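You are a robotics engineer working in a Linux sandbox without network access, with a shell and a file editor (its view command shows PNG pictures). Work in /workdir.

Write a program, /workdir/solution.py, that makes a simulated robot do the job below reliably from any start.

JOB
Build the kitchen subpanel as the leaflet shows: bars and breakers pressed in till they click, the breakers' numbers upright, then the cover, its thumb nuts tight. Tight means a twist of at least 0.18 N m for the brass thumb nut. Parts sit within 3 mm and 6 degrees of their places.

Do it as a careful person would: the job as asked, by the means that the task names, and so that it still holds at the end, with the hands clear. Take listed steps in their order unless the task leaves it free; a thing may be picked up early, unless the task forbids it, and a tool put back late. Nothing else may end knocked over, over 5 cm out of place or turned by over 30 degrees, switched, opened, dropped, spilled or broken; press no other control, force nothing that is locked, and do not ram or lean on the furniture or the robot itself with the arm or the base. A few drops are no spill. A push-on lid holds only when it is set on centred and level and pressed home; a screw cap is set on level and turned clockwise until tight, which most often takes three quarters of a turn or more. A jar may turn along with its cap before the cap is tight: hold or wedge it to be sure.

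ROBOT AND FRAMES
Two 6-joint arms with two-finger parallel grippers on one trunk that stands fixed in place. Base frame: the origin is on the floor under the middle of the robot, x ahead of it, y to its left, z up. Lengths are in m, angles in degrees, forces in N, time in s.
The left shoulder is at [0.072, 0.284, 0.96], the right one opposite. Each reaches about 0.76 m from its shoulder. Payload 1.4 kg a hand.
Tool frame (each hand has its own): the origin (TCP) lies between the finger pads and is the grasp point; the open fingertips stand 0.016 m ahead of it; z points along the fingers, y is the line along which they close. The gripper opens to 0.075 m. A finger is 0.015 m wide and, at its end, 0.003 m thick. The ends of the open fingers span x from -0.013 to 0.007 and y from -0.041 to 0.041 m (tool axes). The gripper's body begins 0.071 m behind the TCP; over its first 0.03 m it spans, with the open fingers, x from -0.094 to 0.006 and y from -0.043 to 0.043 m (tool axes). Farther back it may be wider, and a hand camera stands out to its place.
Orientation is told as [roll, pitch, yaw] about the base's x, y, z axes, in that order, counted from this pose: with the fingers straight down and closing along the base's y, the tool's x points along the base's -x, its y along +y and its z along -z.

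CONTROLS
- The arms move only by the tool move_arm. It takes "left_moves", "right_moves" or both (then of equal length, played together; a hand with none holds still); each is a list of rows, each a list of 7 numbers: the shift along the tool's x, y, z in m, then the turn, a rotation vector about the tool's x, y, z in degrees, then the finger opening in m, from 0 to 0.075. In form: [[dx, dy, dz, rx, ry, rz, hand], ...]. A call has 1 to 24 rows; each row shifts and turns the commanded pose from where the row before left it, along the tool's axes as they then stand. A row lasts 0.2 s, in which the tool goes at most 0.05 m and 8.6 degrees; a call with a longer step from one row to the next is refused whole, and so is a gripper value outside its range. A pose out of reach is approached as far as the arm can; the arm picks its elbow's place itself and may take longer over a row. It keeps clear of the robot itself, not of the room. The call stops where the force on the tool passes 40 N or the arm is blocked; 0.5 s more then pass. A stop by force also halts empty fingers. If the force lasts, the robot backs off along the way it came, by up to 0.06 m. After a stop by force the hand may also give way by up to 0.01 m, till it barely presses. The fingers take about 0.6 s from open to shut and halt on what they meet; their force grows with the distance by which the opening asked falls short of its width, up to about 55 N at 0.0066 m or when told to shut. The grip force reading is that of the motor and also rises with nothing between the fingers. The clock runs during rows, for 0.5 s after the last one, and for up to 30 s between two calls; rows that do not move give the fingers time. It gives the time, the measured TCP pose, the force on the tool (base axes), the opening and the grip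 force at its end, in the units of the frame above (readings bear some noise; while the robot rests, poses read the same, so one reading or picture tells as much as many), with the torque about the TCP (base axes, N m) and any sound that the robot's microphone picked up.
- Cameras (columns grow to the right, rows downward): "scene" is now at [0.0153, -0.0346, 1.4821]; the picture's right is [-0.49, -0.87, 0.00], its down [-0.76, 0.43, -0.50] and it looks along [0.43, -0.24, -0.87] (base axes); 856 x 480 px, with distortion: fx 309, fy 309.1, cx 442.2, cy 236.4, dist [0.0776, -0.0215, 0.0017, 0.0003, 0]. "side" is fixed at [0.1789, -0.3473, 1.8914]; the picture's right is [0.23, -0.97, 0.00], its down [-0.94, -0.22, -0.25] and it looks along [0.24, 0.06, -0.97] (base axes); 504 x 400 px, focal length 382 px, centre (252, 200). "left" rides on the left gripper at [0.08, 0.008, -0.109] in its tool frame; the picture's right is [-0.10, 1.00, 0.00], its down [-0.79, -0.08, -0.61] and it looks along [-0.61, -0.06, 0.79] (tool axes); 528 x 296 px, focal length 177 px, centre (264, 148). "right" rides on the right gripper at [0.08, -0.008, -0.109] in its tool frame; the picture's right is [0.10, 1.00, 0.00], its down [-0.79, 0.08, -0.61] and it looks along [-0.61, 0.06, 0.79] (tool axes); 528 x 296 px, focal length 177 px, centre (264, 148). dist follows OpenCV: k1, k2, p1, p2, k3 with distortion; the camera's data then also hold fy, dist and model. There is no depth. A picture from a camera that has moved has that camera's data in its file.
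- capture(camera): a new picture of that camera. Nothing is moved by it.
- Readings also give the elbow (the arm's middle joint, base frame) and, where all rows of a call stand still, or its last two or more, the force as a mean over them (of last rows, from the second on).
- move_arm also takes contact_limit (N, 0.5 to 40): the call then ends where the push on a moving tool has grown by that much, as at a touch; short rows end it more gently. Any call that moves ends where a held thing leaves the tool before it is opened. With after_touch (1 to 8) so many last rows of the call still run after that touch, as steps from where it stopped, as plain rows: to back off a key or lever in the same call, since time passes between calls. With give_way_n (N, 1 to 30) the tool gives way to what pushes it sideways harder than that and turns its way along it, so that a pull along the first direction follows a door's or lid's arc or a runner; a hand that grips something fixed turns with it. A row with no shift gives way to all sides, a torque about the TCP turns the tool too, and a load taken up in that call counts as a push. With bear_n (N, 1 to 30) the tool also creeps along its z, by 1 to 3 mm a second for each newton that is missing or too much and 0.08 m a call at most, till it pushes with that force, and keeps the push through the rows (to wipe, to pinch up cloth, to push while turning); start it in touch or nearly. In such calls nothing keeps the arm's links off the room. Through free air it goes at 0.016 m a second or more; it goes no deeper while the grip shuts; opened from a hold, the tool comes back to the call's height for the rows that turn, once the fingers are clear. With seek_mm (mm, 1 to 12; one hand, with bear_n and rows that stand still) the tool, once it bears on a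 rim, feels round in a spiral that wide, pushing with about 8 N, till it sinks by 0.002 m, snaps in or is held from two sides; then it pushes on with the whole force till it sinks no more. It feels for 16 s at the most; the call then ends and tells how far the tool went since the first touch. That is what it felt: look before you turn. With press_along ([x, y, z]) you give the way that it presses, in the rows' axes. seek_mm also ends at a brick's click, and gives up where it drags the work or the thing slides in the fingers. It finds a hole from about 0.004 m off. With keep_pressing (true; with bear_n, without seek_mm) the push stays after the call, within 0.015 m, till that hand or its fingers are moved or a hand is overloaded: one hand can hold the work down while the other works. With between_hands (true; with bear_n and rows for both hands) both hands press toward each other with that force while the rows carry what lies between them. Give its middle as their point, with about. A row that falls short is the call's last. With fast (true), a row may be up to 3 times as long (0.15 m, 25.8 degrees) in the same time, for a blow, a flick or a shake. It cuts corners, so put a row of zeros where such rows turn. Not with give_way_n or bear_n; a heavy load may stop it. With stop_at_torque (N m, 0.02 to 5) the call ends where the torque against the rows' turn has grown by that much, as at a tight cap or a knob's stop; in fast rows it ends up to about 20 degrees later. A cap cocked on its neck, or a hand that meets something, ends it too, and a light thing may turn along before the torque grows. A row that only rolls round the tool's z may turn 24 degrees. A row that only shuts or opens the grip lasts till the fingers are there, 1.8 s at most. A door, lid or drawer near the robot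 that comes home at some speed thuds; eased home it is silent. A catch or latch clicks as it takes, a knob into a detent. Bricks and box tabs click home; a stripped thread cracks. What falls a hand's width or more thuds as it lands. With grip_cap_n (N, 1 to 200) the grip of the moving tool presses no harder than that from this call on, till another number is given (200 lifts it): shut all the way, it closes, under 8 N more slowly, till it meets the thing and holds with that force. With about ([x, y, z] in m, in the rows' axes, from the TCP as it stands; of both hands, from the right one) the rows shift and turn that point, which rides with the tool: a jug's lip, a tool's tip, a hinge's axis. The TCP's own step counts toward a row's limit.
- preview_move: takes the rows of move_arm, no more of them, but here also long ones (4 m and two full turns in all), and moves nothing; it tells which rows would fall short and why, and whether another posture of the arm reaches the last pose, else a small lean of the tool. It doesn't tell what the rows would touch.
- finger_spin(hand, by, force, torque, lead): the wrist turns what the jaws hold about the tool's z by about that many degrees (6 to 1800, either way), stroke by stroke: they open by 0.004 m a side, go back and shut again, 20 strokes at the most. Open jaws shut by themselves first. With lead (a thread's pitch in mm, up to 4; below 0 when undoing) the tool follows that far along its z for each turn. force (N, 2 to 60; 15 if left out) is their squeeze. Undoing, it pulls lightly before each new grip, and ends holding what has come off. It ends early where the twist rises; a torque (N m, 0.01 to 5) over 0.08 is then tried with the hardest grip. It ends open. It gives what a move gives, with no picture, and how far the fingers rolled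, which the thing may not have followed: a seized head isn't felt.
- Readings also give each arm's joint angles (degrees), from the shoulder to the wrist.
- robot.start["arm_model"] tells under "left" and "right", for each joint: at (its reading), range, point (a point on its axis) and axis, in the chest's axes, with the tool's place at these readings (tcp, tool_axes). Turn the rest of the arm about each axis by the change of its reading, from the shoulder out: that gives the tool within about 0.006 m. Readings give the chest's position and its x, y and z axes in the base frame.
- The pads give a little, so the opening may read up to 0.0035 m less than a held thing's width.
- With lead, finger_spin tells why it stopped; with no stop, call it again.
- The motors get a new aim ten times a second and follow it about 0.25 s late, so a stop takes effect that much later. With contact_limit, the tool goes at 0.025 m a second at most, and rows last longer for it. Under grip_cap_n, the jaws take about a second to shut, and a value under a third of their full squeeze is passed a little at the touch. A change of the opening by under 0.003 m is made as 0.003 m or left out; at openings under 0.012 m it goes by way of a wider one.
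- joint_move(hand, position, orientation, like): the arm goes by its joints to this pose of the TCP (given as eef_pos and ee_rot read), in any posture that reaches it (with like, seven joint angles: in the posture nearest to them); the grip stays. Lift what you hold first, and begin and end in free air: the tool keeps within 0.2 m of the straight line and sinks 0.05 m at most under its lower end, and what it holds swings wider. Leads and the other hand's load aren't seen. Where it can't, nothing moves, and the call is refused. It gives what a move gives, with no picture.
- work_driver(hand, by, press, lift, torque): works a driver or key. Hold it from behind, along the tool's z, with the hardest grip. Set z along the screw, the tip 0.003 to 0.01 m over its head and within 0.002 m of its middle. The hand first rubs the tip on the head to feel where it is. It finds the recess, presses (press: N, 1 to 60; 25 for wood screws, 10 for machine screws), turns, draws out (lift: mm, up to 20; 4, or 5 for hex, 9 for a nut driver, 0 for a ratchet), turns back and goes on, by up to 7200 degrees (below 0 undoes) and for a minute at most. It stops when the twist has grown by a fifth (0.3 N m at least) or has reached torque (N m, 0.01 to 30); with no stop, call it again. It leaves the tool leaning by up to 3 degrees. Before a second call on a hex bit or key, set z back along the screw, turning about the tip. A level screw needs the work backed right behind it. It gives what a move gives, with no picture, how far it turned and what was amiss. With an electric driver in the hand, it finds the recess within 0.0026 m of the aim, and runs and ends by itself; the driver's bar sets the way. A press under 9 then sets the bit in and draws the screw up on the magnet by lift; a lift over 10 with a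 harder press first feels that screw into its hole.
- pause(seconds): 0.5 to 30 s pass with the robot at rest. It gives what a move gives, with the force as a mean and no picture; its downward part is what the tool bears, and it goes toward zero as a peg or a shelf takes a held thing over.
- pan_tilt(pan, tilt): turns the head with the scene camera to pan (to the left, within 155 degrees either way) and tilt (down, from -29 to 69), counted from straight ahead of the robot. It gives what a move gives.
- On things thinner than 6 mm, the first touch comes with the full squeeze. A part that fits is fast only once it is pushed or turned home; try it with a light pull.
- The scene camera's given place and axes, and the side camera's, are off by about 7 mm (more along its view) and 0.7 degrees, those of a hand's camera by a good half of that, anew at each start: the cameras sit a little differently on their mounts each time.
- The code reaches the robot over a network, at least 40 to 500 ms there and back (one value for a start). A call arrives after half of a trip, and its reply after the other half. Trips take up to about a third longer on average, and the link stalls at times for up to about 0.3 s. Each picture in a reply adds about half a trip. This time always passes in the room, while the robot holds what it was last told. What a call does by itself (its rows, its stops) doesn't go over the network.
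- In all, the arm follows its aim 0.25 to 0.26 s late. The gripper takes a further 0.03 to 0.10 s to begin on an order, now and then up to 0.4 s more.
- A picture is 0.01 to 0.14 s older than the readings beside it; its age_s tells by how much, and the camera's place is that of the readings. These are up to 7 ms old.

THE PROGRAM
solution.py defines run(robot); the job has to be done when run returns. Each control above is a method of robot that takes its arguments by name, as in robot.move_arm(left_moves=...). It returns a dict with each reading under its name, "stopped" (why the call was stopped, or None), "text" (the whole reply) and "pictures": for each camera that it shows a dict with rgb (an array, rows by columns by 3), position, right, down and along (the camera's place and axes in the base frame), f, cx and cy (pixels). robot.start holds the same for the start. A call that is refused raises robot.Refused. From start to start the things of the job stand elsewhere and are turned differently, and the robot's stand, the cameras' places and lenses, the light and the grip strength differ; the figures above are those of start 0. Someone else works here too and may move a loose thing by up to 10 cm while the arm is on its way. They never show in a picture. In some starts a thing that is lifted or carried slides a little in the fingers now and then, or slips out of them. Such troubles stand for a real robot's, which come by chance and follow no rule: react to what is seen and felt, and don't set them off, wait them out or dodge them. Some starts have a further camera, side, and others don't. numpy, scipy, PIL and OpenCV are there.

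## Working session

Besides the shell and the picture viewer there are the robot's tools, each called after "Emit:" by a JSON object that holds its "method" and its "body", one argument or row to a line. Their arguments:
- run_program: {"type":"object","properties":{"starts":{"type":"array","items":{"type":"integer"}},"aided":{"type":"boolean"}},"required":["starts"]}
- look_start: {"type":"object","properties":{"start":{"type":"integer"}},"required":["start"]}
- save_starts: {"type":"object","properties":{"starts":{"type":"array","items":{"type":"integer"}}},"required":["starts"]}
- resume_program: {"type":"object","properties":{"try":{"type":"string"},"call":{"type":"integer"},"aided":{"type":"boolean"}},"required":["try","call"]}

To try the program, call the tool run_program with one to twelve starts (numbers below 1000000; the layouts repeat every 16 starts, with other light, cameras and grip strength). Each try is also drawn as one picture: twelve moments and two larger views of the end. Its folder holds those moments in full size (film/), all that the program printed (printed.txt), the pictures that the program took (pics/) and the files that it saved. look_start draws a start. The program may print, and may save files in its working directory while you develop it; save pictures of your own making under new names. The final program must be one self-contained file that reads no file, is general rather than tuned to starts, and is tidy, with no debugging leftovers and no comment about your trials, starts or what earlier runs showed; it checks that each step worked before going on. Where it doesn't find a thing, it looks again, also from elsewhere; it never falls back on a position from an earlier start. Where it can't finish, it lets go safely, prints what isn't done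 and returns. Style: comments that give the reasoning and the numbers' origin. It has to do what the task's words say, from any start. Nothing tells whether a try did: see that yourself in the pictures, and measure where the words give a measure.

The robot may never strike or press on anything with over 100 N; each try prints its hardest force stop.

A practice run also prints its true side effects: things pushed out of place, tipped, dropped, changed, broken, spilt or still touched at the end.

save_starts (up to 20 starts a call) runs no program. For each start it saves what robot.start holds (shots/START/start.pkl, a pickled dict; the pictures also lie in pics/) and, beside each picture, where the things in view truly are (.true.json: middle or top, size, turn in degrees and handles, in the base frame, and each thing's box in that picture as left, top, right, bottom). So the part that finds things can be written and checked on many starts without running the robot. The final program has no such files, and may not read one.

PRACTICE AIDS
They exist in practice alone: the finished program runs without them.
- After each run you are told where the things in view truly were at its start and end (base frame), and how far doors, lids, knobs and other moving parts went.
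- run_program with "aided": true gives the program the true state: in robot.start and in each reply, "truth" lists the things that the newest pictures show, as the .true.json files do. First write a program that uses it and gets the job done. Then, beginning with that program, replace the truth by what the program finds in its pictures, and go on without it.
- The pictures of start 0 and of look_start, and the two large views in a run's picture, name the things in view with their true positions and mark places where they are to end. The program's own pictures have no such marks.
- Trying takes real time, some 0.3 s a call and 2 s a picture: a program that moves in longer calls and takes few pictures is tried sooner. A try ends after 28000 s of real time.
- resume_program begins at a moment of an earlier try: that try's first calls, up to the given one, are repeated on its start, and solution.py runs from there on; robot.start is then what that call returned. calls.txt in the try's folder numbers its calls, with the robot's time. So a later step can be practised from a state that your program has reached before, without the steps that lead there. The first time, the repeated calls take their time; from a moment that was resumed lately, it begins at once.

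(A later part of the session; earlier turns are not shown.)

```bash
cd /workdir; cat src/arm.py src/room.py src/grips.py
```

```text
from parts import *

# Joint 1 has this much slack between motor and link.
SLACK = rad([0.15, 0, 0, 0, 0, 0])
# The joints' stiffness (N m a radian), from pressing on the bench, and how far each may jump when it breaks loose.
STIFFNESS, JUMP = np.array([85, 80, 80, 11.5, 11.5, 11]), rad([0.08, 0.3, 0.3, 0.1, 0.1, 0.1])
SUBSETS = np.indices((2,) * 6).reshape(6, -1).T.astype(bool)


def friction(q):
    """How far friction holds each joint behind its command. That of joints 2 and 4 grows with the weight they bear."""
    fore, hand = q[1] + q[2], q[1] + q[2] + q[3]
    load = 0.98 * np.sin(q[1]) + 0.54 * np.cos(fore) + 0.13 * np.sin(fore) - 0.19 * np.sin(hand)
    return rad([0.16, 0.12 + 0.5 * abs(load), 0.38, 0.17 + 0.3 * abs(np.sin(hand)), 0.35, 0.3])


class Setback(Exception):
    """A step did not go as meant; what is held has to be put down, and the bench looked at anew."""


class Stopped(Setback):
    """The robot ended a move early."""


class Arm:
    """One arm: turns its readings into true poses, and true poses into rows of move_arm."""

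    def __init__(self, robot, hand):
        self.robot, self.hand, self.mount = robot, hand, mount(hand)
        # Unknown and learnt from pictures: six joint offsets and the shift of the arm's base.
        self.bias, self.doubt = np.zeros(9), np.diag(np.r_[rad([2.0] * 6), [0.015] * 3] ** 2)
        self.fix, self.play, self.clicks = np.eye(4), np.zeros(6), 0
        self.load = 0.0  # the opening at which the fingers hold something
        self.wound = np.zeros(6)  # what the command has been moved on by without the tool following
        self.read = self.aim = reading(robot.start, hand)
        self.take(robot.start)
        self.opening = min(self.width, 0.075)

    def take(self, reply):
        read = reading(reply, self.hand)
        self.play = np.clip(self.play + read - self.read, -SLACK, SLACK)
        self.read, self.reply, self.width = read, reply, reply[self.hand + "_gripper_width"]
        self.force = np.array(reply.get(self.hand + "_mean force", reply[self.hand + "_ft_force"]))

    def joints(self):
        return self.read - self.play + self.bias[:6]

    def place(self, joints):
        return self.fix @ pose(self.bias[6:]) @ forward(self.hand, joints)

    def tool(self):
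        return self.place(self.joints())

    def solve(self, T):
        return inverse(self.hand, inv(self.fix @ pose(self.bias[6:])) @ T)

    def picture(self):
        cam = Camera(self.robot, self.hand)
        cam.T = self.tool() @ self.mount
        hide_gripper(cam, self.mount, self.width)
        return cam

    def learn(self, eye, spread):
        """Kalman update of the bias from a camera pose that a picture of the box gave."""
        def expected(bias):
            return pose(bias[6:]) @ forward(self.hand, self.read - self.play + bias[:6]) @ self.mount

        def gap(A, B):
            return np.r_[(inv(A) @ B)[:3, 3], logm(A[:3, :3].T @ B[:3, :3])]

        T = expected(self.bias)
        J = np.array([gap(T, expected(self.bias + 1e-5 * e)) / 1e-5 for e in np.eye(9)]).T
        # What constant offsets don't explain: about 1 mm and 0.2 degrees.
        S = J @ self.doubt @ J.T + spread + np.diag(np.r_[[0.001] * 3, rad([0.2] * 3)] ** 2)
        K = self.doubt @ J.T @ np.linalg.inv(S)
        self.bias, self.doubt = self.bias + K @ gap(T, eye), self.doubt - K @ S @ K.T

    def believe(self, eye):
        """Takes a camera pose seen in a picture as the truth for the moves close by."""
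        self.fix = eye @ inv(self.tool() @ self.mount) @ self.fix

    def rows(self, joints, shift, turn):
        """How many rows of this shift (m) and turn (degrees) each step between the joint angles takes."""
        T = forward(self.hand, joints)
        D = inv(T[:-1]) @ T[1:]
        return np.maximum(np.linalg.norm(D[:, :3, 3], axis=1) / shift, np.linalg.norm(logm(D[:, :3, :3]), axis=1) / rad(turn))

    def follow(self, joints, speed=0.2, touch=False, bend=0.0, turning=37, **options):
        """Runs through true joint angles at this speed (m/s) and turning (degrees/s) at most.

        With touch, the way may end against something."""
        way = np.array([self.joints()] + list(joints))
        fine = np.concatenate([way[:1]] + [np.linspace(a, b, 25)[1:] for a, b in zip(way, way[1:])])
        rows = np.r_[0, np.cumsum(self.rows(fine, 0.2 * speed, 0.2 * turning) + 1e-9)]
        marks = np.linspace(0, rows[-1], int(rows[-1]) + 2)
        way = np.stack([np.interp(marks, rows, column) for column in fine.T], 1)
        # Each moving joint is led by its friction and slack; one that is to stay keeps its command, if that is in bounds.
        lead, aims, band = np.zeros(6), [self.aim], friction(self.read)
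        for k in range(1, len(way)):
            step = way[min(k + 1, len(way) - 1)] - way[k - 1]
            lead = np.where(np.abs(step) > rad(0.06), np.sign(step), lead)
            stay = self.read + np.clip(self.aim - self.read, -band, band) + way[k] - way[0]
            aims.append(bend + np.where(lead == 0, stay, way[k] - self.bias[:6] + lead * (friction(way[k]) + SLACK)))
        self.drive(aims, lead, touch, **options)
        self.wound = np.zeros(6)

    def drive(self, aims, lead, touch=False, **options):
        """Runs the aims, and then works out where the command stands: it drifts by about 0.3 mm per root of mm moved."""
        before = self.read
        self.command(aims, **options)
        band, moved = friction(self.read), self.read - before
        # In free air each joint is inside its friction band, and one that has moved as it was led is near the edge.
        lag = np.clip(aims[-1] - self.read, -band, band)
        lag += 0.6 * (moved * lead > rad(0.12)) * (lead * band - lag)
        self.aim = aims[-1] if touch else self.read + lag
        self.wound = self.wound + aims[-1] - self.aim

    def command(self, aims, shift=0.048, **options):
        """Sends joint aims as rows, split to stay within this shift and within what move_arm takes (0.05 m, 8.6 degrees)."""
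        pieces = self.rows(np.array(aims), shift, 8.3).astype(int) + 1
        T = forward(self.hand, np.concatenate([aims[:1]] + [np.linspace(a, b, n + 1)[1:] for a, b, n in zip(aims, aims[1:], pieces)]))
        self.send([[*D[:3, 3], *np.degrees(logm(D[:3, :3])), self.opening] for D in inv(T[:-1]) @ T[1:]], **options)

    def send(self, moves, **options):
        for k in range(0, len(moves), 24):
            self.take(self.robot.move_arm(**{self.hand + "_moves": np.array(moves[k:k + 24], float).tolist()}, **options))
            self.clicks += "snap" in str(self.reply.get("heard"))
            if self.reply["stopped"]:
                self.aim = self.read
                raise Stopped(self.reply["stopped"])
            if self.width < self.load - 0.004:
                raise Setback("the fingers lost their hold")

    def line(self, *poses, speed=0.1, touch=False, bend=0.0):
        """Moves the tool along straight lines through true poses."""
        steps, start = [], self.tool()
        for T in poses:
            shift, turn = T[:3, 3] - start[:3, 3], logm(start[:3, :3].T @ T[:3, :3])
            n = int(max(np.linalg.norm(shift) / 0.01, np.linalg.norm(turn) / rad(4))) + 1
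            steps += [pose(start[:3, 3] + shift * k / n, start[:3, :3] @ expm(turn * k / n)) for k in range(1, n + 1)]
            start = T
        self.follow(self.solve(np.array(steps))[0], speed, touch, bend)

    def nudge(self, J, want):
        """One short move by want, to which the joints add J per radian. Returns what it was expected to bring.

        Turning a joint round takes its command through the friction band, and that way adds drift. So of all subsets
        of the joints the one with the least expected miss moves."""
        band, shifts, best = friction(self.read), jacobian(self.hand, self.read)[:3], (np.inf,)
        for subset in SUBSETS[1:]:
            A = J * subset
            step = np.linalg.solve(A.T @ A + 1e-4 * np.eye(6), A.T @ want)
            lead = np.sign(step) * subset
            extra = subset * (lead * (band + SLACK) - self.play - self.aim + self.read)
            cost = ((J @ step - want) ** 2).sum() + 2e-4 * min(np.linalg.norm(shifts @ (step + extra)), 0.02)
            cost += ((0.2 * J * extra) ** 2 + (A * JUMP) ** 2).sum()
            if cost < best[0]:
                best = cost, step, extra, lead
        self.drive(np.linspace(self.aim, self.aim + best[1] + best[2], 3), best[3])
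        return J @ best[1]

    def settle(self, T, within, about, height=0.25, turn=0.04, tries=4):
        """Short moves till a point of the tool is where it would be at T. Returns the miss that is left.

        Joint 2 has by far the most friction, so a miss along its arc counts only by the factor height, a turn by turn."""
        J, weights = jacobian(self.hand, self.joints(), about), np.diag([1, 1, height, turn, turn, turn])
        weights[:2, 2] = -J[:2, 1] / J[2, 1]
        if tries and np.linalg.norm(weights @ offset(self.tool(), T, about)) > 0.008:
            self.line(T)
        miss = weights @ offset(self.tool(), T, about)
        for _ in range(tries):
            if np.linalg.norm(miss) < within:
                break
            before, expected = miss, self.nudge(weights @ J, miss)
            miss = weights @ offset(self.tool(), T, about)
            if (before - miss) @ expected > 0.35 * expected @ expected:
                self.wound = np.zeros(6)
            elif (np.abs(self.wound) > 2 * friction(self.read) + rad(0.3)).any():
                # More than friction holds the arm back: it touches something.
                self.aim = self.aim + self.wound
                self.relax()
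                break
        return np.linalg.norm(miss)

    def over(self, T, height, about):
        """The pose from which joint 2 alone lowers a point of the tool by this height to where it is at T."""
        joints = self.solve(T)[0]
        joints[1] += height / jacobian(self.hand, joints, about)[2, 1]
        return self.place(joints)

    def bend(self, force, about):
        """How far the command has to lie beyond the joints for a point of the tool to bear with this force."""
        return np.asarray(force, float) @ jacobian(self.hand, self.joints(), about)[:3] / STIFFNESS

    def lower(self, T, about):
        """Sinks by joint 2 alone till a point of the tool is as low as at T, or bears on something. Returns the readings due.

        It isn't known how much of its friction band the command has yet to cross, so no step is longer than the way left."""
        lever, band, arm_moves = jacobian(self.hand, self.joints(), about)[2, 1], friction(self.read)[1], False
        for _ in range(5):
            left, aim = offset(self.tool(), T, about)[2] / lever, self.aim.copy()
            if left < rad(0.1):
                break
            aim[1] += left
            self.command([self.aim, aim, aim], 0.006)
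            share = 1 - offset(self.tool(), T, about)[2] / lever / left
            stuck, arm_moves = arm_moves and share < 0.4, arm_moves or share * left > rad(0.15)
            if arm_moves:
                aim[1] = self.read[1] + band if share > 0.6 else max(aim[1], self.read[1] + band)
            self.aim = aim
            if stuck or aim[1] > self.read[1] + 3 * band:
                break
        return self.read + np.eye(6)[1] * offset(self.tool(), T, about)[2] / lever

    def push(self, forces, about, joints, speed=0.05):
        """Sets the command off from these joint readings so that a point of the tool bears with each of the forces in turn."""
        aims = list(joints + self.bend(np.atleast_2d(forces), about) + friction(joints) * np.eye(6)[1])
        self.command([self.aim] + aims + aims[-1:] * 2, 0.2 * speed)
        self.aim = aims[-1]

    def relax(self):
        """Takes the command back to where the tool is, so that it doesn't spring when it comes free."""
        band = friction(self.read) / 2
        self.drive([self.aim, self.read + np.clip(self.aim - self.read, -band, band)], np.zeros(6), True)
        self.wound = np.zeros(6)

    def grip(self, opening, **options):
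        self.opening, self.load = float(np.clip(opening, 0, 0.075)), 0.0
        self.send([[0] * 6 + [self.opening]], **options)
from arm import *

BENCH = 0.73
# What stands round the box on the bench, as keep-out volumes in the box's frame: the shelf with its leaflets and posts,
# the bottle, the tap, the cartons.
FURNISHINGS = [block("bench", (200, 450), 950, (88, 450)), block("bench", (200, 250), (-265, -220), (0, 90)),
               block("bench", (200, 250), (355, 400), (0, 90)), block("bench", (-80, -40), (-520, -480), (0, 74)),
               block("bench", (-100, 20), (-700, -580), (0, 20)), block("bench", (-70, 160), (-670, -610), (0, 175)),
               block("bench", (-170, 85), (465, 530), (0, 28))]
BENCH_FRONT = -0.245
# The robot's own platform and mast, in the base frame.
TRUNK = [block("bench", (-200, 130), 400, (0, 950)), block("bench", (-100, 50), 50, (950, 1600))]
BOX_SOLID = frame("steel", 100, 150, (0, RIM), 3) + [block("steel", 80, 135, (0, 27.5))] + [
    b for x, y in STUDS for b in (block("steel", (x - 15, x + 15), (y - 15, y + 15), (RIM - 2, RIM)), disc("tin", x, y, 3, (RIM, STUD_TIP)))]


def gripper_balls():
    """Balls that fill the shut gripper: x, y, z, radius (tool frame), and the share of the opening by which each moves."""
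    balls = []
    for z in np.array([14.6, 11, 7, 1, -7, -16, -27, -40, -53]) / 1000:
        x1, thick = (np.interp(-z, -FINGER[:, 0], FINGER[:, k]) for k in (2, 3))
        # What a finger touches things with is its convex hull, whose back edge runs straight from tip to root.
        x0, r = np.interp(-z, (-0.016, 0.052), (-0.006, -0.092)), thick / 2
        for side in (-1, 1):
            xs = np.linspace(x0 + 1.4 * r, x1 - r, int((x1 - x0 - thick) / max(0.009, 1.7 * r)) + 2)
            balls += [(x, side * r, z, r, side / 2) for x in xs]
            balls += [(x0 + 0.004, side * y, z, 0.0025, side / 2) for y in (0.0025, thick - 0.0025) if r > 0.004]
    # The body, its motor, the wrist and the camera on its stick, each with 3 mm to spare: they are placed less exactly.
    balls += [(x, y, -0.086, 0.019, 0) for x in (-0.079, -0.056, -0.032, -0.009) for y in (-0.028, 0, 0.028)]
    balls += [(x, y, z, 0.007, 0) for x in (-0.091, 0.003) for y in (-0.041, 0.041) for z in (-0.074, -0.098)]
    balls += [(-CRANK, 0, -0.125, 0.04, 0), (-CRANK, 0, -HAND, 0.043, 0), (0.08, 0, -0.112, 0.025, 0),
              (0.048, 0, -0.12, 0.018, 0), (0.015, 0, -0.12, 0.018, 0)]
    return np.array(balls)


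GRIPPER = gripper_balls()


def hand_balls(opening):
    """The gripper's balls (x, y, z, radius) at this opening, or at each of several."""
    return GRIPPER[:, :4] + np.multiply.outer(opening, GRIPPER[:, 4:] * (0, 1, 0, 0))


def hand_gap(T, opening, solids):
    """The least gap between the gripper and the solids, for each of the tool poses."""
    return clearance(apply(T, hand_balls(opening)[..., :3]), GRIPPER[:, 3], solids)


def up(T, height):
    return pose((0, 0, height)) @ T


def back(T, distance):
    return T @ pose((0, 0, -distance))


def lattice(low, high, step):
    """Points that fill a block, its faces included, at most a step apart."""
    return np.stack(np.meshgrid(*[np.linspace(a, b, int((b - a) / step) + 2) for a, b in zip(low, high)]), -1).reshape(-1, 3)


def clearance(P, radii, solids, most=0.03):
    """Per row of P (rows, balls, 3): the least gap between its balls and the solids, given as (blocks, pose)."""
    flat, r = P.reshape(-1, 3).astype(np.float32), np.tile(radii.astype(np.float32), len(P))
    gap = np.full(len(flat), most, np.float32)
    x, y, z = (np.ascontiguousarray(flat[:, k]) for k in range(3))
    sole, wide = z - r - most, radii.max() + most
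    for blocks, T in solids:
        lo, hi = np.array([b[0] for b in blocks]), np.array([b[1] for b in blocks])
        mid, half = apply(T, (lo.min(0) + hi.max(0)) / 2), np.abs(T[:3, :3]) @ (hi.max(0) - lo.min(0)) / 2
        near = np.nonzero((sole < mid[2] + half[2]) & (np.abs(y - np.float32(mid[1])) < half[1] + wide))[0]
        near = near[np.abs(x[near] - mid[0]) < half[0] + r[near] + most]
        if len(near):
            Q = apply(inv(T), flat[near]).T.astype(np.float32)
            least = gap[near] + r[near]
            for a, b in zip(lo.astype(np.float32), hi.astype(np.float32)):
                d = np.maximum(a[:, None] - Q, Q - b[:, None])
                least = np.minimum(least, np.sqrt((np.maximum(d, 0) ** 2).sum(0)) + np.minimum(d.max(0), 0))
            gap[near] = least - r[near]
    return gap.reshape(P.shape[:2]).min(1)


def link_balls(arm, joints):
    """Centres of balls of 0.04 m round the forearm and the wrist's first link."""
    frames = chain(arm.hand, joints)
    elbow, knuckle, wrist = (frames[k][..., :3, 3] + arm.bias[6:] for k in (2, 3, 4))
    return np.stack([elbow, (elbow + knuckle) / 2, (elbow + 3 * knuckle) / 4, knuckle, (knuckle + wrist) / 2], -2)


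def strain(joints, spare, care=1.0):
    """A cost for postures near a joint's end or at full stretch; infinite where the arm can't work with that much care."""
    margin = np.minimum(joints - LOW, HIGH - joints).min(-1)
    cost = np.maximum(1 - margin / rad(15), 0) ** 2 + 2 * np.maximum(1 - spare / 0.045, 0) ** 2 + 8 * np.maximum(1 - spare / 0.016, 0) ** 2
    return np.where((margin > care * rad(4)) & (spare > care * 0.005) & (np.abs(joints[..., 0]) < rad(80)), cost, np.inf)


def route(arm, goal, solids, balls):
    """Joint waypoints to the goal that keep the balls (tool frame) and the links clear, or None."""
    start, best = arm.joints(), (np.inf, None)

    def lifted(q, height):
        """The posture straight above; drawn in where that is beyond the reach, and tilted where the wrist ends."""
        T, inward = up(arm.place(q), height), -np.array([np.cos(q[0]), np.sin(q[0]), 0])
        for _ in range(3):
            T = pose(inward * max(min(0.02, height / 4) - arm.solve(T)[1], 0)) @ T
        return np.clip(arm.solve(T)[0], np.minimum(LOW + rad(4), q), np.maximum(HIGH - rad(4), q))

    def gaps(way):
        P = apply(arm.place(way), balls[:, :3])
        return P, np.minimum(clearance(P, balls[:, 3], solids), clearance(link_balls(arm, way), np.full(5, 0.04), solids))

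    lifts = (0, 0.025, 0.05, 0.08, 0.12, 0.17, 0.25)
    for a, b in sorted(((a, b) for a in lifts for b in lifts), key=sum):
        if 5 * (a + b) >= best[0]:
            break
        marks = [start] + [lifted(q, by) for q, by in ((start, a), (goal, b)) if by] + [goal]
        way = np.concatenate([np.linspace(p, q, int(np.abs(q - p).max() / 0.03) + 2) for p, q in zip(marks, marks[1:])])
        P, gap = gaps(way)
        # 25 mm of room are wanted, since the arm trails its command; the ends may be as tight as they are.
        gone = np.r_[0, np.cumsum(np.linalg.norm(np.diff(P, axis=0), axis=2).max(1))]
        short = (np.minimum(np.minimum(gap[0] + 0.2 * gone, gap[-1] + 0.2 * (gone[-1] - gone)), 0.025) - gap).max()
        if gap.min() > min(gap[0], gap[-1], 0.008) - 0.001 and 5 * (a + b) + 200 * short < best[0]:
            best = 5 * (a + b) + 200 * short, marks[1:]
    return best[1]
from room import *

# The place on a pad that grips: the middle of its last 10 mm.
PAD = np.array([-0.001, 0, 0.011])
FINGERS = GRIPPER[(GRIPPER[:, 4] != 0) & (GRIPPER[:, 2] > 0)]


def grips(axis, width, bites, risk=0.0, fitting=False, step=10):
    """Grasps that close along one of a part's axes with the pads at the bites (mm), from all round that axis.

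    Each is (tool pose in the part's frame, width, risk, whether the part may be fitted with it).
    For fitting, a bite's height is that of the fingers' lowest point, since that is what must clear the neighbours."""
    y, first = np.eye(3)[axis], -np.eye(3)[0 if axis == 2 else 2]
    turns = [np.c_[np.cross(s * y, z), s * y, z] for z in rot(axis, rad(np.arange(0, 360, step))) @ first for s in (1, -1)]
    tools = [pose(np.array(bite) / 1000 - R @ PAD, R) for bite in bites for R in turns]
    if fitting:
        tools = [up(T, -(((FINGERS[:, :3] - PAD) @ T[2, :3]) - FINGERS[:, 3]).min()) for T in tools if T[2, 2] < -0.45]
    return [(T, width / 1000, risk, fitting) for T in tools]


class Kind:
    """A kind of part: its shape, the ways it rests on the bench, and the ways to hold it."""

    def __init__(self, blocks, rests, grasps, alike=1, step=0.002):
        self.shape = shape = Shape(blocks, step)
        self.blocks = [b for b in blocks if b[1][2] - b[0][2] > 0.001]
        self.middle, self.size = (shape.low + shape.high) / 2, shape.high - shape.low
        self.rests = np.array([pose((0, 0, np.abs(R[2]) @ self.size / 2) - R @ self.middle, R) for R, _ in rests])
        self.fees = np.array([fee for _, fee in rests])
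        self.turns = pose((0, 0, 0), rot(2, np.arange(alike) * 2 * np.pi / alike))
        tools, widths, risks, final = (np.array(v) for v in zip(*grasps))
        # With the jaws 2.5 mm off the part's faces, all else of the part has to be 2 mm from the gripper.
        keep = hand_gap(tools, widths + 0.005, [(self.blocks, np.eye(4))]) > 0.002
        clear = np.array([self.above_bench(T, tools, widths) for T in self.rests])
        keep &= clear.any(0)
        self.tools, self.widths, self.risks, self.final, self.clear = tools[keep], widths[keep], risks[keep], final[keep], clear[:, keep]
        volumes = np.prod(shape.hi - shape.lo, 1)
        self.centre = volumes @ (shape.lo + shape.hi) / 2 / volumes.sum()

    def rest(self, T):
        """The number of the way to rest that a pose (or each of several) comes nearest to."""
        return (T[..., 2, :3] @ self.rests[:, 2, :3].T).argmax(-1)

    def footprint(self, rest):
        """Points, in the part's frame, that cover what it stands over when it rests so, 8 mm above the bench."""
        P = apply(self.rests[rest], np.concatenate([lattice(lo, hi, 0.018) for lo, hi, *_ in self.blocks]))
        return apply(inv(self.rests[rest]), np.unique((P * (1, 1, 0) + (0, 0, 0.008)).round(3), axis=0))

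    @staticmethod
    def above_bench(T, tools, widths):
        """Which grasps of a part resting at T point downward and keep the gripper off the bench."""
        tools = T @ tools
        return ((apply(tools, hand_balls(widths)[..., :3])[..., 2] - GRIPPER[:, 3]).min(1) > 0.0015) & (tools[:, 2, 2] < -0.2)


# Ways to rest, each with the planner's fee for putting a part down so (infinite: it is only found so).
UPRIGHT = [(np.eye(3), 0.0)]
ON_SIDE = [(rot(0, rad(a)), 0.0) for a in (90, -90)]


def breaker(paint, poles):
    width, sides = poles * PITCH - 0.8, (0,) if poles == 1 else (-13, 0, 13)
    # Fitted by the number's half of the nose, shallow enough that the neighbours stop the fingers only 10 mm short.
    grasps = grips(1, width, [(7, 0, 51)], 0, True) + grips(1, width, [(x, 0, 32) for x in (-25, 25)], 0.2, step=15)
    grasps += grips(0, 40, [(0, y, 54.5) for y in sides], 0.1)
    grasps += grips(2, 44.3, [(x, y, 22.15) for x in (-31, 31) for y in sides], 0.2)
    return Kind(breaker_blocks(paint, poles), UPRIGHT + ON_SIDE + [(rot(1, rad(a)), 0.2) for a in (90, -90)], grasps)


def bar(paint, half):
    grasps = [g for y in (0, 0.45, -0.45) + (0.8, -0.8) * (half > 36) for g in grips(0, 14, [(0, y * half, 12)], abs(y), True)]
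    grasps += grips(0, 14, [(0, s * half / 2, 11.5) for s in (-1, 1)], 0.1)
    grasps += grips(2, 23, [(x, s * 0.6 * half, 11.5) for x in (-2.5, 2.5) for s in (-1, 0, 1)], 0.1)
    if half < 36:
        grasps += grips(1, 2 * half, [(x, 0, 14) for x in (-2.5, 2.5)], 0.8)
    rests = UPRIGHT + [(rot(1, rad(a)), 0.0) for a in (90, -90)] + [(rot(0, rad(a)), 0.5) for a in (90, -90)]
    return Kind(bar_blocks(paint, half), rests, grasps, 2)


KINDS = {"ground bar": bar("brass", 50), "neutral bar": bar("tin", 35), "green breaker": breaker("green", 2),
         **{paint + " breaker": breaker(paint, 1) for paint in ("red", "blue", "white")},
         "cover": Kind(cover_blocks(), UPRIGHT, grips(0, 11, [(x, 0, 5) for x in (-40, 40)], 0, True, 5), step=0.004),
         "thumb nut": Kind(nut_blocks(), UPRIGHT, grips(1, 26, [(0, 0, 3.5)], 0, True, 5), 24, 0.0015)}
```

```bash
cd /workdir; cat src/cell.py src/plan.py
```

```text
from colours import *
from devlog import *  #dev


class Thing:
    """A part: its pose T (None: not known), whether a close look bore that out, and whether it is fitted."""

    def __init__(self, name, T=None):
        self.name, self.T, self.sure, self.home = name, T, False, False
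        self.strayed = False  # it has once been lost
        self.mishaps = 0.0  # per grasp: how much went wrong with it or one like it

    kind = property(lambda self: KINDS[self.name])
    shape = property(lambda self: self.kind.shape)
    middle = property(lambda self: apply(self.T, self.kind.middle))

    def blame(self, g, amount):
        """Makes grasp number g dearer, and those within some 30 degrees and 2 cm of it."""
        tools = self.kind.tools[:, :3] / (1, 1, 1, 0.03)
        self.mishaps = self.mishaps + amount * np.exp(-2 * ((tools - tools[g]) ** 2).sum((1, 2)))

    @property
    def resting(self):
        """Whether it lies flat on the bench."""
        return np.abs((self.T - up(self.kind.rests[self.kind.rest(self.T)], BENCH))[2] / (1, 1, 1, 0.04)).max() < 0.03


def planar(T, shift, turn, tip=0.0):
    """Prior spread (columns of a twist in T's axes) of a thing that rests on a level face."""
    R = T[:3, :3].T
    return np.block([[R * (shift, shift, tip * 0.03), np.zeros((3, 3))], [np.zeros((3, 3)), R * (tip, tip, turn)]])


def diagonal(*roots):
    return scipy.linalg.block_diag(*roots)


def loose(shift, turn):
    return np.diag([shift] * 3 + [rad(turn)] * 3)


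class Cell:
    """The robot, what is known of the bench, and the moves and looks that all steps are made of."""

    def __init__(self, robot):
        self.robot, self.box, self.things, self.bench_colours = robot, None, [], {}
        self.arms = [Arm(robot, "left"), Arm(robot, "right")]
        # The thing in a hand, and the tool's pose in that thing's frame: as last seen, and as it was gripped.
        self.held = self.grasp = self.anchor = None
        self.arm, self.origin = self.arms[0], None  # the arm that moved last, and where it took the thing
        self.phantoms = []  # where a closer look showed that a thing is not

    foot = property(lambda self: inv(self.grasp)[:3, 3])
    clicks = property(lambda self: sum(arm.clicks for arm in self.arms))

    def solids(self, *without):
        top = [block("bench", (1000 * BENCH_FRONT, 250), 950, (-50, 0))]
        return [(top, self.box), (BOX_SOLID, self.box), (TRUNK, np.eye(4))] + [([b], self.box) for b in FURNISHINGS] + [
            (t.kind.blocks, t.T) for t in self.things if t.T is not None and t is not self.held and t not in without]

    def balls(self, arm):
        balls = hand_balls(arm.width)
        if self.held and arm.load:
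            load = apply(inv(self.grasp), lattice(self.held.shape.low, self.held.shape.high, 0.025))
            balls = np.r_[balls, np.c_[load, np.zeros(len(load))]]
        return balls

    def park(self, arm):
        goal = rad([65 if arm.hand == "left" else -65, -10, 10, -8, 0, 0])
        if np.abs(arm.joints() - goal).max() > rad(10):
            if self.box is None:
                arm.follow([np.r_[arm.joints()[0], goal[1:]], goal])
            else:
                self.travel(arm, goal)

    def travel(self, arm, goal):
        """Goes to these joint angles, with the other arm out of the way."""
        if abs(goal[0] - rad(65 if arm.hand == "left" else -65)) > 1e-9:
            self.park(self.arms[1 - self.arms.index(arm)])
        self.arm, arm.fix = arm, np.eye(4)
        way = route(arm, goal, self.solids(), self.balls(arm))
        if way is None:
            raise Setback("no clear way for the arm")
        arm.follow(way)

    def viewpoint(self, arm, target, eye, roll=None, room=0.029):
        """Joint angles that bring the camera near the eye point, with the target above the fingers in its picture."""
        rng = np.random.default_rng(0)
        eyes = eye + rng.normal(size=(6000, 3)) * rng.uniform(0, 0.12, (6000, 1))
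        sight = target - eyes
        sight /= np.linalg.norm(sight, axis=1, keepdims=True)
        right = np.cross(rng.normal(size=sight.shape), sight)
        right /= np.linalg.norm(right, axis=1, keepdims=True)
        T = pose(eyes, np.stack([right, np.cross(sight, right), sight], -1) @ rot(0, rad(-21))) @ inv(arm.mount)
        joints, spare = arm.solve(T)
        cost = np.linalg.norm(eyes - eye, axis=1) + 0.03 * strain(joints, spare) + 0.01 * np.abs(joints[:, 4])
        cost += 0.01 * np.abs(joints[:, 5]) if roll is None else 0.05 * np.abs(joints[:, 5] - roll)
        order = np.argsort(cost)[:min(300, np.isfinite(cost).sum())]
        balls = self.balls(arm)
        clear = order[clearance(apply(T[order], balls[:, :3]), balls[:, 3], self.solids() + self.unseen()) > room]
        return joints[clear[0]] if len(clear) else None

    def unseen(self):
        """Till all things are found, the whole bench counts as covered to the height of the tallest."""
        known = self.things and all(t.T is not None for t in self.things)
        return [] if known else [([block("bench", 250, 950, (0, 105))], self.box)]

    def scene(self, cam=None, arm=None):
        """All placed things as (shape, pose), the box first, and the Things that go with them."""
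        if self.held and arm:
            self.held.T = cam.T @ inv(arm.mount) @ inv(self.grasp)
        placed = [t for t in self.things if t.T is not None and (arm or t is not self.held)]
        return [(BOX, self.box)] + [(t.shape, t.T) for t in placed], [None] + placed

    def locate(self, arm, cam, shift=0.003, turn=0.5):
        """Corrects the camera's pose by the box and what is fixed in it, if enough of that shows."""
        shapes, things = self.scene(cam, arm)
        guess = cam.T
        fit = Fit(cam, shapes, [k for k, t in enumerate(things) if t is None or t.home], [], loose(shift, turn), BENCH)
        self.last_locate = (fit.count, max(fit.share[0], fit.borne), fit.x * 1e3, fit.share[0], fit.borne)  #dev
        if fit.count < 150 or max(fit.share[0], fit.borne) < 0.4:
            cam.T = guess
            return None
        arm.learn(cam.T, fit.spread)
        arm.believe(cam.T)
        return fit

    def calibrate(self, arm):
        """Four views of the box from different postures give the camera's mount and the joints' offsets."""
        side, views = 1 if arm.hand == "left" else -1, []
        for dx, dy, height, roll in ((-0.15, 0.1, 0.32, 0), (-0.05, 0.15, 0.27, 70), (-0.2, 0, 0.24, -60), (0, 0.05, 0.29, 0)):
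            joints = self.viewpoint(arm, apply(self.box, (0, 0, 0.03)), apply(self.box, (dx, side * dy, height)), side * rad(roll))
            if joints is not None:
                self.travel(arm, joints)
                views.append((arm.picture(), arm.read, arm.play))
        arm.mount = true_mount(arm.hand, [v[0] for v in views], arm.width)
        for k, (cam, arm.read, arm.play) in enumerate(views):
            arm.fix = np.eye(4)
            cam.T = arm.tool() @ arm.mount
            hide_gripper(cam, arm.mount, arm.width)
            self.locate(arm, cam, *((0.015, 2.5) if k == 0 else (0.007, 1.2)))
        return [v[0] for v in views]

    def refit(self, arm, cam, thing, shift=0.004, turn=4, tip=0.0):
        """Refines the pose of a resting thing in a picture. Returns the share of its edges that were found."""
        shapes, things = self.scene(cam, arm)
        k = things.index(thing)
        fit = Fit(cam, shapes, [k], [k], diagonal(np.zeros((6, 0)), planar(thing.T, shift, rad(turn), rad(tip))), BENCH)
        thing.T = fit.things[k][1]
        return fit
from search import *


def lookout(T):
    """Where the tool waits, and its camera looks, before it goes to the grasp T."""
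    return up(back(T, 0.03), 0.025)


def crowding(gap):
    """A cost for little room: none from 5 mm on, and no go under 1 mm, the arm's usual error."""
    return np.where(gap > 0.001, 3 * np.maximum(1 - gap / 0.005, 0) ** 2, np.inf)


def room_at(kind, poses, solids):
    """The gap between the solids and a part at each of these poses, all of one way to rest."""
    points = kind.footprint(kind.rest(poses[0]))
    return clearance(apply(poses, points), np.zeros(len(points)), solids[1:])


def stops_for(cell, thing, without=(), avoid=None):
    """Poses on the bench in which a thing may be put down, well apart and near enough to an arm, and a toll for each."""
    kind, solids = thing.kind, cell.solids(thing, *without)
    grid = lattice((BENCH_FRONT + 0.05, -0.56, 0.012), (0.1, 0.44, 0.012), 0.012)[::2]
    P = apply(cell.box, grid)
    hulls = [([(np.min([b[0] for b in blocks], 0), np.max([b[1] for b in blocks], 0))], T) for blocks, T in solids[1:]]
    room = clearance(P[:, None], np.zeros(1), hulls, 0.2) - np.sort(kind.size)[1] / 2
    reach = np.min([np.linalg.norm(P[:, :2] - base[:2], axis=1) for base in BASE.values()], 0)
    score = np.where((room > 0.004) & (reach < 0.56), np.minimum(room, 0.07) - 0.02 * np.abs(grid[:, 1]), -np.inf)
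    if avoid is not None:
        score[np.linalg.norm(P - avoid, axis=1) < 0.18] = -np.inf
    spots = foremost(pose(P * (1, 1, 0) + (0, 0, BENCH)), score, 18, 0.06).reshape(-1, 1, 4, 4)
    stops = [(spots @ pose(R=rot(2, rad(np.arange(0, 360, 30)))) @ T).reshape(-1, 4, 4) for T in kind.rests]
    gaps = np.concatenate([room_at(kind, poses, solids) if len(poses) else [] for poses in stops])
    tolls = 0.6 * (1 - gaps / 0.03) + np.repeat(kind.fees, len(stops[0]))
    return np.concatenate(stops)[gaps > 0.007], tolls[gaps > 0.007]


def tightness(arms, tools, widths, solids):
    """For each arm, the cost of the little room that it has at these grasps and on its way from them."""
    openings = np.minimum(widths + 0.008, 0.075)
    gap = np.minimum(hand_gap(tools, openings, solids[1:]), hand_gap(lookout(tools), openings, solids) - 0.004)
    gap = np.minimum(gap, hand_gap(tools, openings, solids[:1]) + 0.002)
    return [crowding(np.minimum(gap, clearance(link_balls(arm, arm.solve(tools)[0]), np.full(5, 0.04), solids)))
            + 0.2 * strain(*arm.solve(lookout(tools))) for arm in arms]


def plan(cell, thing, goals, fees, entry=None, without=()):
    """The cheapest way to bring a thing to one of the goal poses, with stops on the bench to take it anew.

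    Returns the cost and the steps, each (arm, grasp number, pose to take it at, pose to leave it at)."""
    kind, solids = thing.kind, cell.solids(thing, *without)
    stops, tolls = stops_for(cell, thing, without)
    starts = thing.T @ kind.turns
    poses, first, last = np.concatenate([starts, stops, goals]), len(starts), len(starts) + len(stops)
    usable = kind.clear[kind.rest(poses)]
    usable[:first] = True
    if entry is not None:
        usable[last:] = kind.final
    cost, (p, g) = np.full((2,) + usable.shape, np.inf, np.float32), np.nonzero(usable)
    for a, arm in enumerate(cell.arms):
        tools = poses[p] @ kind.tools[g]
        cost[a, p, g] = strain(*arm.solve(tools)) + (kind.risks + thing.mishaps)[g] / 2 + 0.3 * (1 + tools[:, 2, 2])
        if entry is not None:
            fit = p >= last
            cost[a, p[fit], g[fit]] += strain(*arm.solve(entry @ tools[fit]), 0.5) / 2

    def check(p):
        """Adds what takes long to work out, and so is worked out only for poses that a plan wants."""
        g = np.nonzero(np.isfinite(cost[:, p]).any(0))[0]
        if len(g):
            cost[:, p, g] += tightness(cell.arms, poses[p] @ kind.tools[g], kind.widths[g], solids)

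    checked = set()
    while True:
        # What it costs from each pose on, by going back from the goals; each pick costs 1.5.
        togo = [np.r_[np.full(last, np.inf), fees].astype(np.float32)]
        for _ in range(4):
            held = (cost + togo[-1][:, None]).min(1, keepdims=True)
            togo.append(np.r_[((cost + held).min((0, 2)) + 1.5)[:last] + np.r_[np.zeros(first), tolls], fees].astype(np.float32))
        p, steps = togo[-1][:first].argmin(), []
        total, wanted = togo[-1][p], {p}
        if not np.isfinite(total):
            return total, None
        while p < last:
            ahead = cost + togo[-2 - len(steps)][:, None]
            a, g = np.unravel_index((cost[:, p] + ahead.min(1)).argmin(), cost[:, p].shape)
            order = np.argsort(ahead[a, :, g])[:6]
            steps.append((cell.arms[a], g, poses[p], poses[order[0]]))
            p = order[0]
            wanted |= {p} if p in checked else set(order)
        if wanted <= checked:
            return total, steps
        for p in (wanted | set(range(first)) | set(range(last, len(poses))[:24])) - checked:
            check(p)
            checked.add(p)


def drag_hand(cell, points, solids):
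    """The cost, the arm, the poses of its shut gripper and the point of that which best follow these points on top of a thing."""
    yaws, leans, rolls = rad(np.mgrid[-45:46:15, 0:71:7, -110:111:22].reshape(3, -1))
    options = []
    for arm in cell.arms:
        R = rot(2, np.arctan2(*(points.mean(0) - BASE[arm.hand])[1::-1]) + yaws) @ rot(1, -leans) @ rot(2, rolls) @ DOWN
        low = FINGERS[((R @ FINGERS[:, :3].T)[:, 2] - FINGERS[:, 3]).argmin(1)]
        tips = low[:, :3] - low[:, 3:4] * R[:, 2]
        tools = pose(points[:, None] - (R @ tips[..., None])[..., 0], R)
        cost = strain(*arm.solve(tools)).max(0) + strain(*arm.solve(lookout(tools[0]))) / 4 + leans / 2 + 200 * np.maximum(0.014 - tips[:, 2], 0)
        for some in np.array_split(np.argsort(cost)[:min(np.isfinite(cost).sum(), 240)], 6):
            if len(some):
                costs = cost[some] + crowding(hand_gap(up(tools[:, some], 0.005).reshape(-1, 4, 4), 0.0, solids).reshape(-1, len(some)).min(0))
                k = some[costs.argmin()]
                options.append((costs.min(), arm, tools[:, k], tips[k]))
                if costs.min() <= cost[some[-1]]:
                    break
    return min(options, key=lambda option: option[0], default=(np.inf,))


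def pulls(kind, T, solids):
    """What straight pulls with a fingertip on top can do to a part that rests at T: (pose after, start, end) for each.

    The part follows the finger like a trailer. How fast it swings round was measured on a breaker."""
    rest = kind.rests[kind.rest(T)]
    half, middle = np.abs(rest[:3, :3]) @ kind.size / 2, apply(rest, kind.middle)
    flat, starts = np.array([(0, 0, 0), (1, 0, 0), (-1, 0, 0), (0, 1, 0), (0, -1, 0)]) * 0.0055, []
    for spot in middle + half * (0.7, 0.7, 0) * np.mgrid[-1:2, -1:2, 0:1].reshape(3, -1).T:
        depths = np.array([cast(p + (0, 0, 1), np.array([[0, 0, -1.0]]), [(kind.shape, rest)], 0)[0][0] for p in spot + flat])
        if np.ptp(depths) < 0.001 and spot[2] + 1 - depths[0] > 0.001:
            starts.append(apply(T @ inv(rest), spot + (0, 0, 1 - depths[0])))
    angles = rad(np.arange(0, 360, 30))
    steps = np.tile(0.015 * np.c_[np.cos(angles), np.sin(angles), 0 * angles], (len(starts), 1))
    starts = np.repeat(np.reshape(starts, (-1, 3)), len(angles), 0)
    poses, ends, found = np.tile(T, (len(starts), 1, 1)), starts, []
    least = min(room_at(kind, T[None], solids)[0] - 0.0005, 0.005)
    for _ in range(12):
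        if len(poses):
            lever = (ends - apply(poses, kind.centre[None])[:, 0]) * (1, 1, 0)
            turn = np.cross(lever, steps)[:, 2] / (1.2 * half[:2] @ half[:2] + (lever ** 2).sum(1))
            poses, ends = pose(ends + steps, rot(2, turn)) @ pose(-ends) @ poses, ends + steps
            free = (room_at(kind, poses, solids) > least) & (apply(inv(solids[0][1]), ends)[:, 0] > BENCH_FRONT + 0.05)
            poses, starts, ends, steps = poses[free], starts[free], ends[free], steps[free]
            found += zip(poses, starts, ends)
    return found


def effort(cell, thing, T, solids):
    """The cost of the easiest grasp on a thing that rests at T."""
    kind = thing.kind
    g = kind.clear[kind.rest(T)]
    tools = (T @ kind.turns[::len(kind.turns) // 8 + 1, None] @ kind.tools[g]).reshape(-1, 4, 4)
    widths, risks = (np.resize(v[g], len(tools)) for v in (kind.widths, kind.risks + thing.mishaps))
    costs = np.array([strain(*arm.solve(tools)) + risks for arm in cell.arms])
    some = np.nonzero(costs.min(0) < 4)[0]
    return (costs[:, some] + tightness(cell.arms, tools[some], widths[some], solids)).min() if len(some) else np.inf


def plan_pull(cell, thing, without=()):
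    """The cost of up to three pulls that bring a thing to where it is easy to take, and the first of them."""
    kind, solids, rng = thing.kind, cell.solids(thing, *without), np.random.default_rng(int(cell.arm.reply["t"]))

    def hand_cost(T, start, end):
        return drag_hand(cell, np.linspace(start, end, 3), solids)[0]

    parents, seen = [(0.0, thing.T, None)], set()
    for _ in range(3):
        children = []
        for cost, T, first in parents:
            children += [(cost + 1 + 6 * np.linalg.norm(pull[2] - pull[1]), first or pull, pull) for pull in pulls(kind, T, solids)]
        fresh, best = [], (np.inf, None)
        for cost, first, pull in sorted(children, key=lambda child: child[0]):
            key = tuple((pull[0][:2] / (0.4, 0.4, 0.4, 0.02)).round().ravel())
            if key not in seen and cost < best[0] - 0.5 and len(fresh) < 500:
                seen.add(key), fresh.append((cost, first, pull))
                # The swing is uncertain by some ten degrees.
                middle = apply(pull[0], kind.middle)
                for turn in (-0.17, 0.17):
                    if cost < best[0]:
                        cost += effort(cell, thing, pose(middle, rot(2, turn)) @ pose(-middle) @ pull[0], solids) / 2
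                if cost < best[0]:
                    best = min(best, (cost + hand_cost(*pull) / 2, first), key=lambda option: option[0])
        if best[1] is not None:
            return best
        parents = [(cost + hand_cost(*pull) / 2, pull[0], first) for cost, first, pull in (fresh[k] for k in rng.permutation(len(fresh))[:16])]
        parents = [parent for parent in parents if np.isfinite(parent[0])]
    return np.inf, None


def seat(x, y, z):
    return pose(np.array([x, y, z]) / 1000)


def blade(k):
    return seat(0, (4.5 - k) * PITCH, TRAY_FLOOR)


# The leaflet's steps 2 to 8: each part and its seat in the box's frame. Blades count from the left.
LEAFLET = ([("ground bar", seat(*POCKETS[0][:2], POCKET_FLOOR))] + [("neutral bar", seat(x, y, POCKET_FLOOR)) for x, y, _ in POCKETS[1:]]
           + [("green breaker", blade(3.5))] + [("red breaker", blade(k)) for k in (0, 5, 6)]
           + [("blue breaker", blade(k)) for k in (1, 7, 9)] + [("white breaker", blade(k)) for k in (2, 8)]
           + [("cover", seat(0, 0, RIM))] + [("thumb nut", seat(x, y, RIM + 2)) for x, y in STUDS])


# A nut drops down its stud till it is six turns of 1 mm from the cover.
THREAD, TURNS = 0.0056, 6


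def neighbours(cell, S, width):
    """The sides (1 left, -1 right) on which a breaker of this width has a fitted one next to its seat."""
    offsets = [(inv(S) @ t.T)[1, 3] for t in cell.things if t.home and "breaker" in t.name]
    return [np.sign(y) for y in offsets if abs(y) < width / 2 + 0.03]


def rolled(S, side, depth, roll, gap=0.0):
    """A breaker rolled towards one side: its low edge so deep under that neighbour's top, its face so far from it."""
    edge = pose((0, side * 0.0123, 0))
    return S @ pose((0, side * (0.0008 - gap - depth * np.tan(rad(roll))), 0.0603 - depth)) @ edge @ pose(R=rot(0, -side * rad(roll))) @ inv(edge)


def goals_for(cell, name, S):
    """The poses in which a part may be let go over its seat S, a fee for each, and the move back to where it comes from."""
    kind = KINDS[name]
    if "bar" in name:
        # Beyond the upright hand's reach a bar goes in tilted on its near edge; under 31 degrees it falls onto its foot.
        tilts, edge = np.arange(0, 25, 4), pose((-0.007, 0, 0))
        poses = S @ pose(np.outer(tilts > 0, (-0.001, 0, 0))) @ edge @ pose(R=rot(1, -rad(tilts))) @ inv(edge)
        return (poses[:, None] @ kind.turns).reshape(-1, 4, 4), np.repeat((tilts / 12) ** 2, 2), pose((0, 0, 0.012))
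    if "breaker" in name:
        sides, goal = neighbours(cell, S, kind.size[1]), up(S, 0.014)
        return goal[None], np.zeros(1), (rolled(S, sides[0], -0.012, 7) if len(sides) == 2 else up(S, 0.05)) @ inv(goal)
    return up(S, 0.002 if name == "cover" else THREAD) @ kind.turns, np.zeros(len(kind.turns)), pose((0, 0, 0.025))
```

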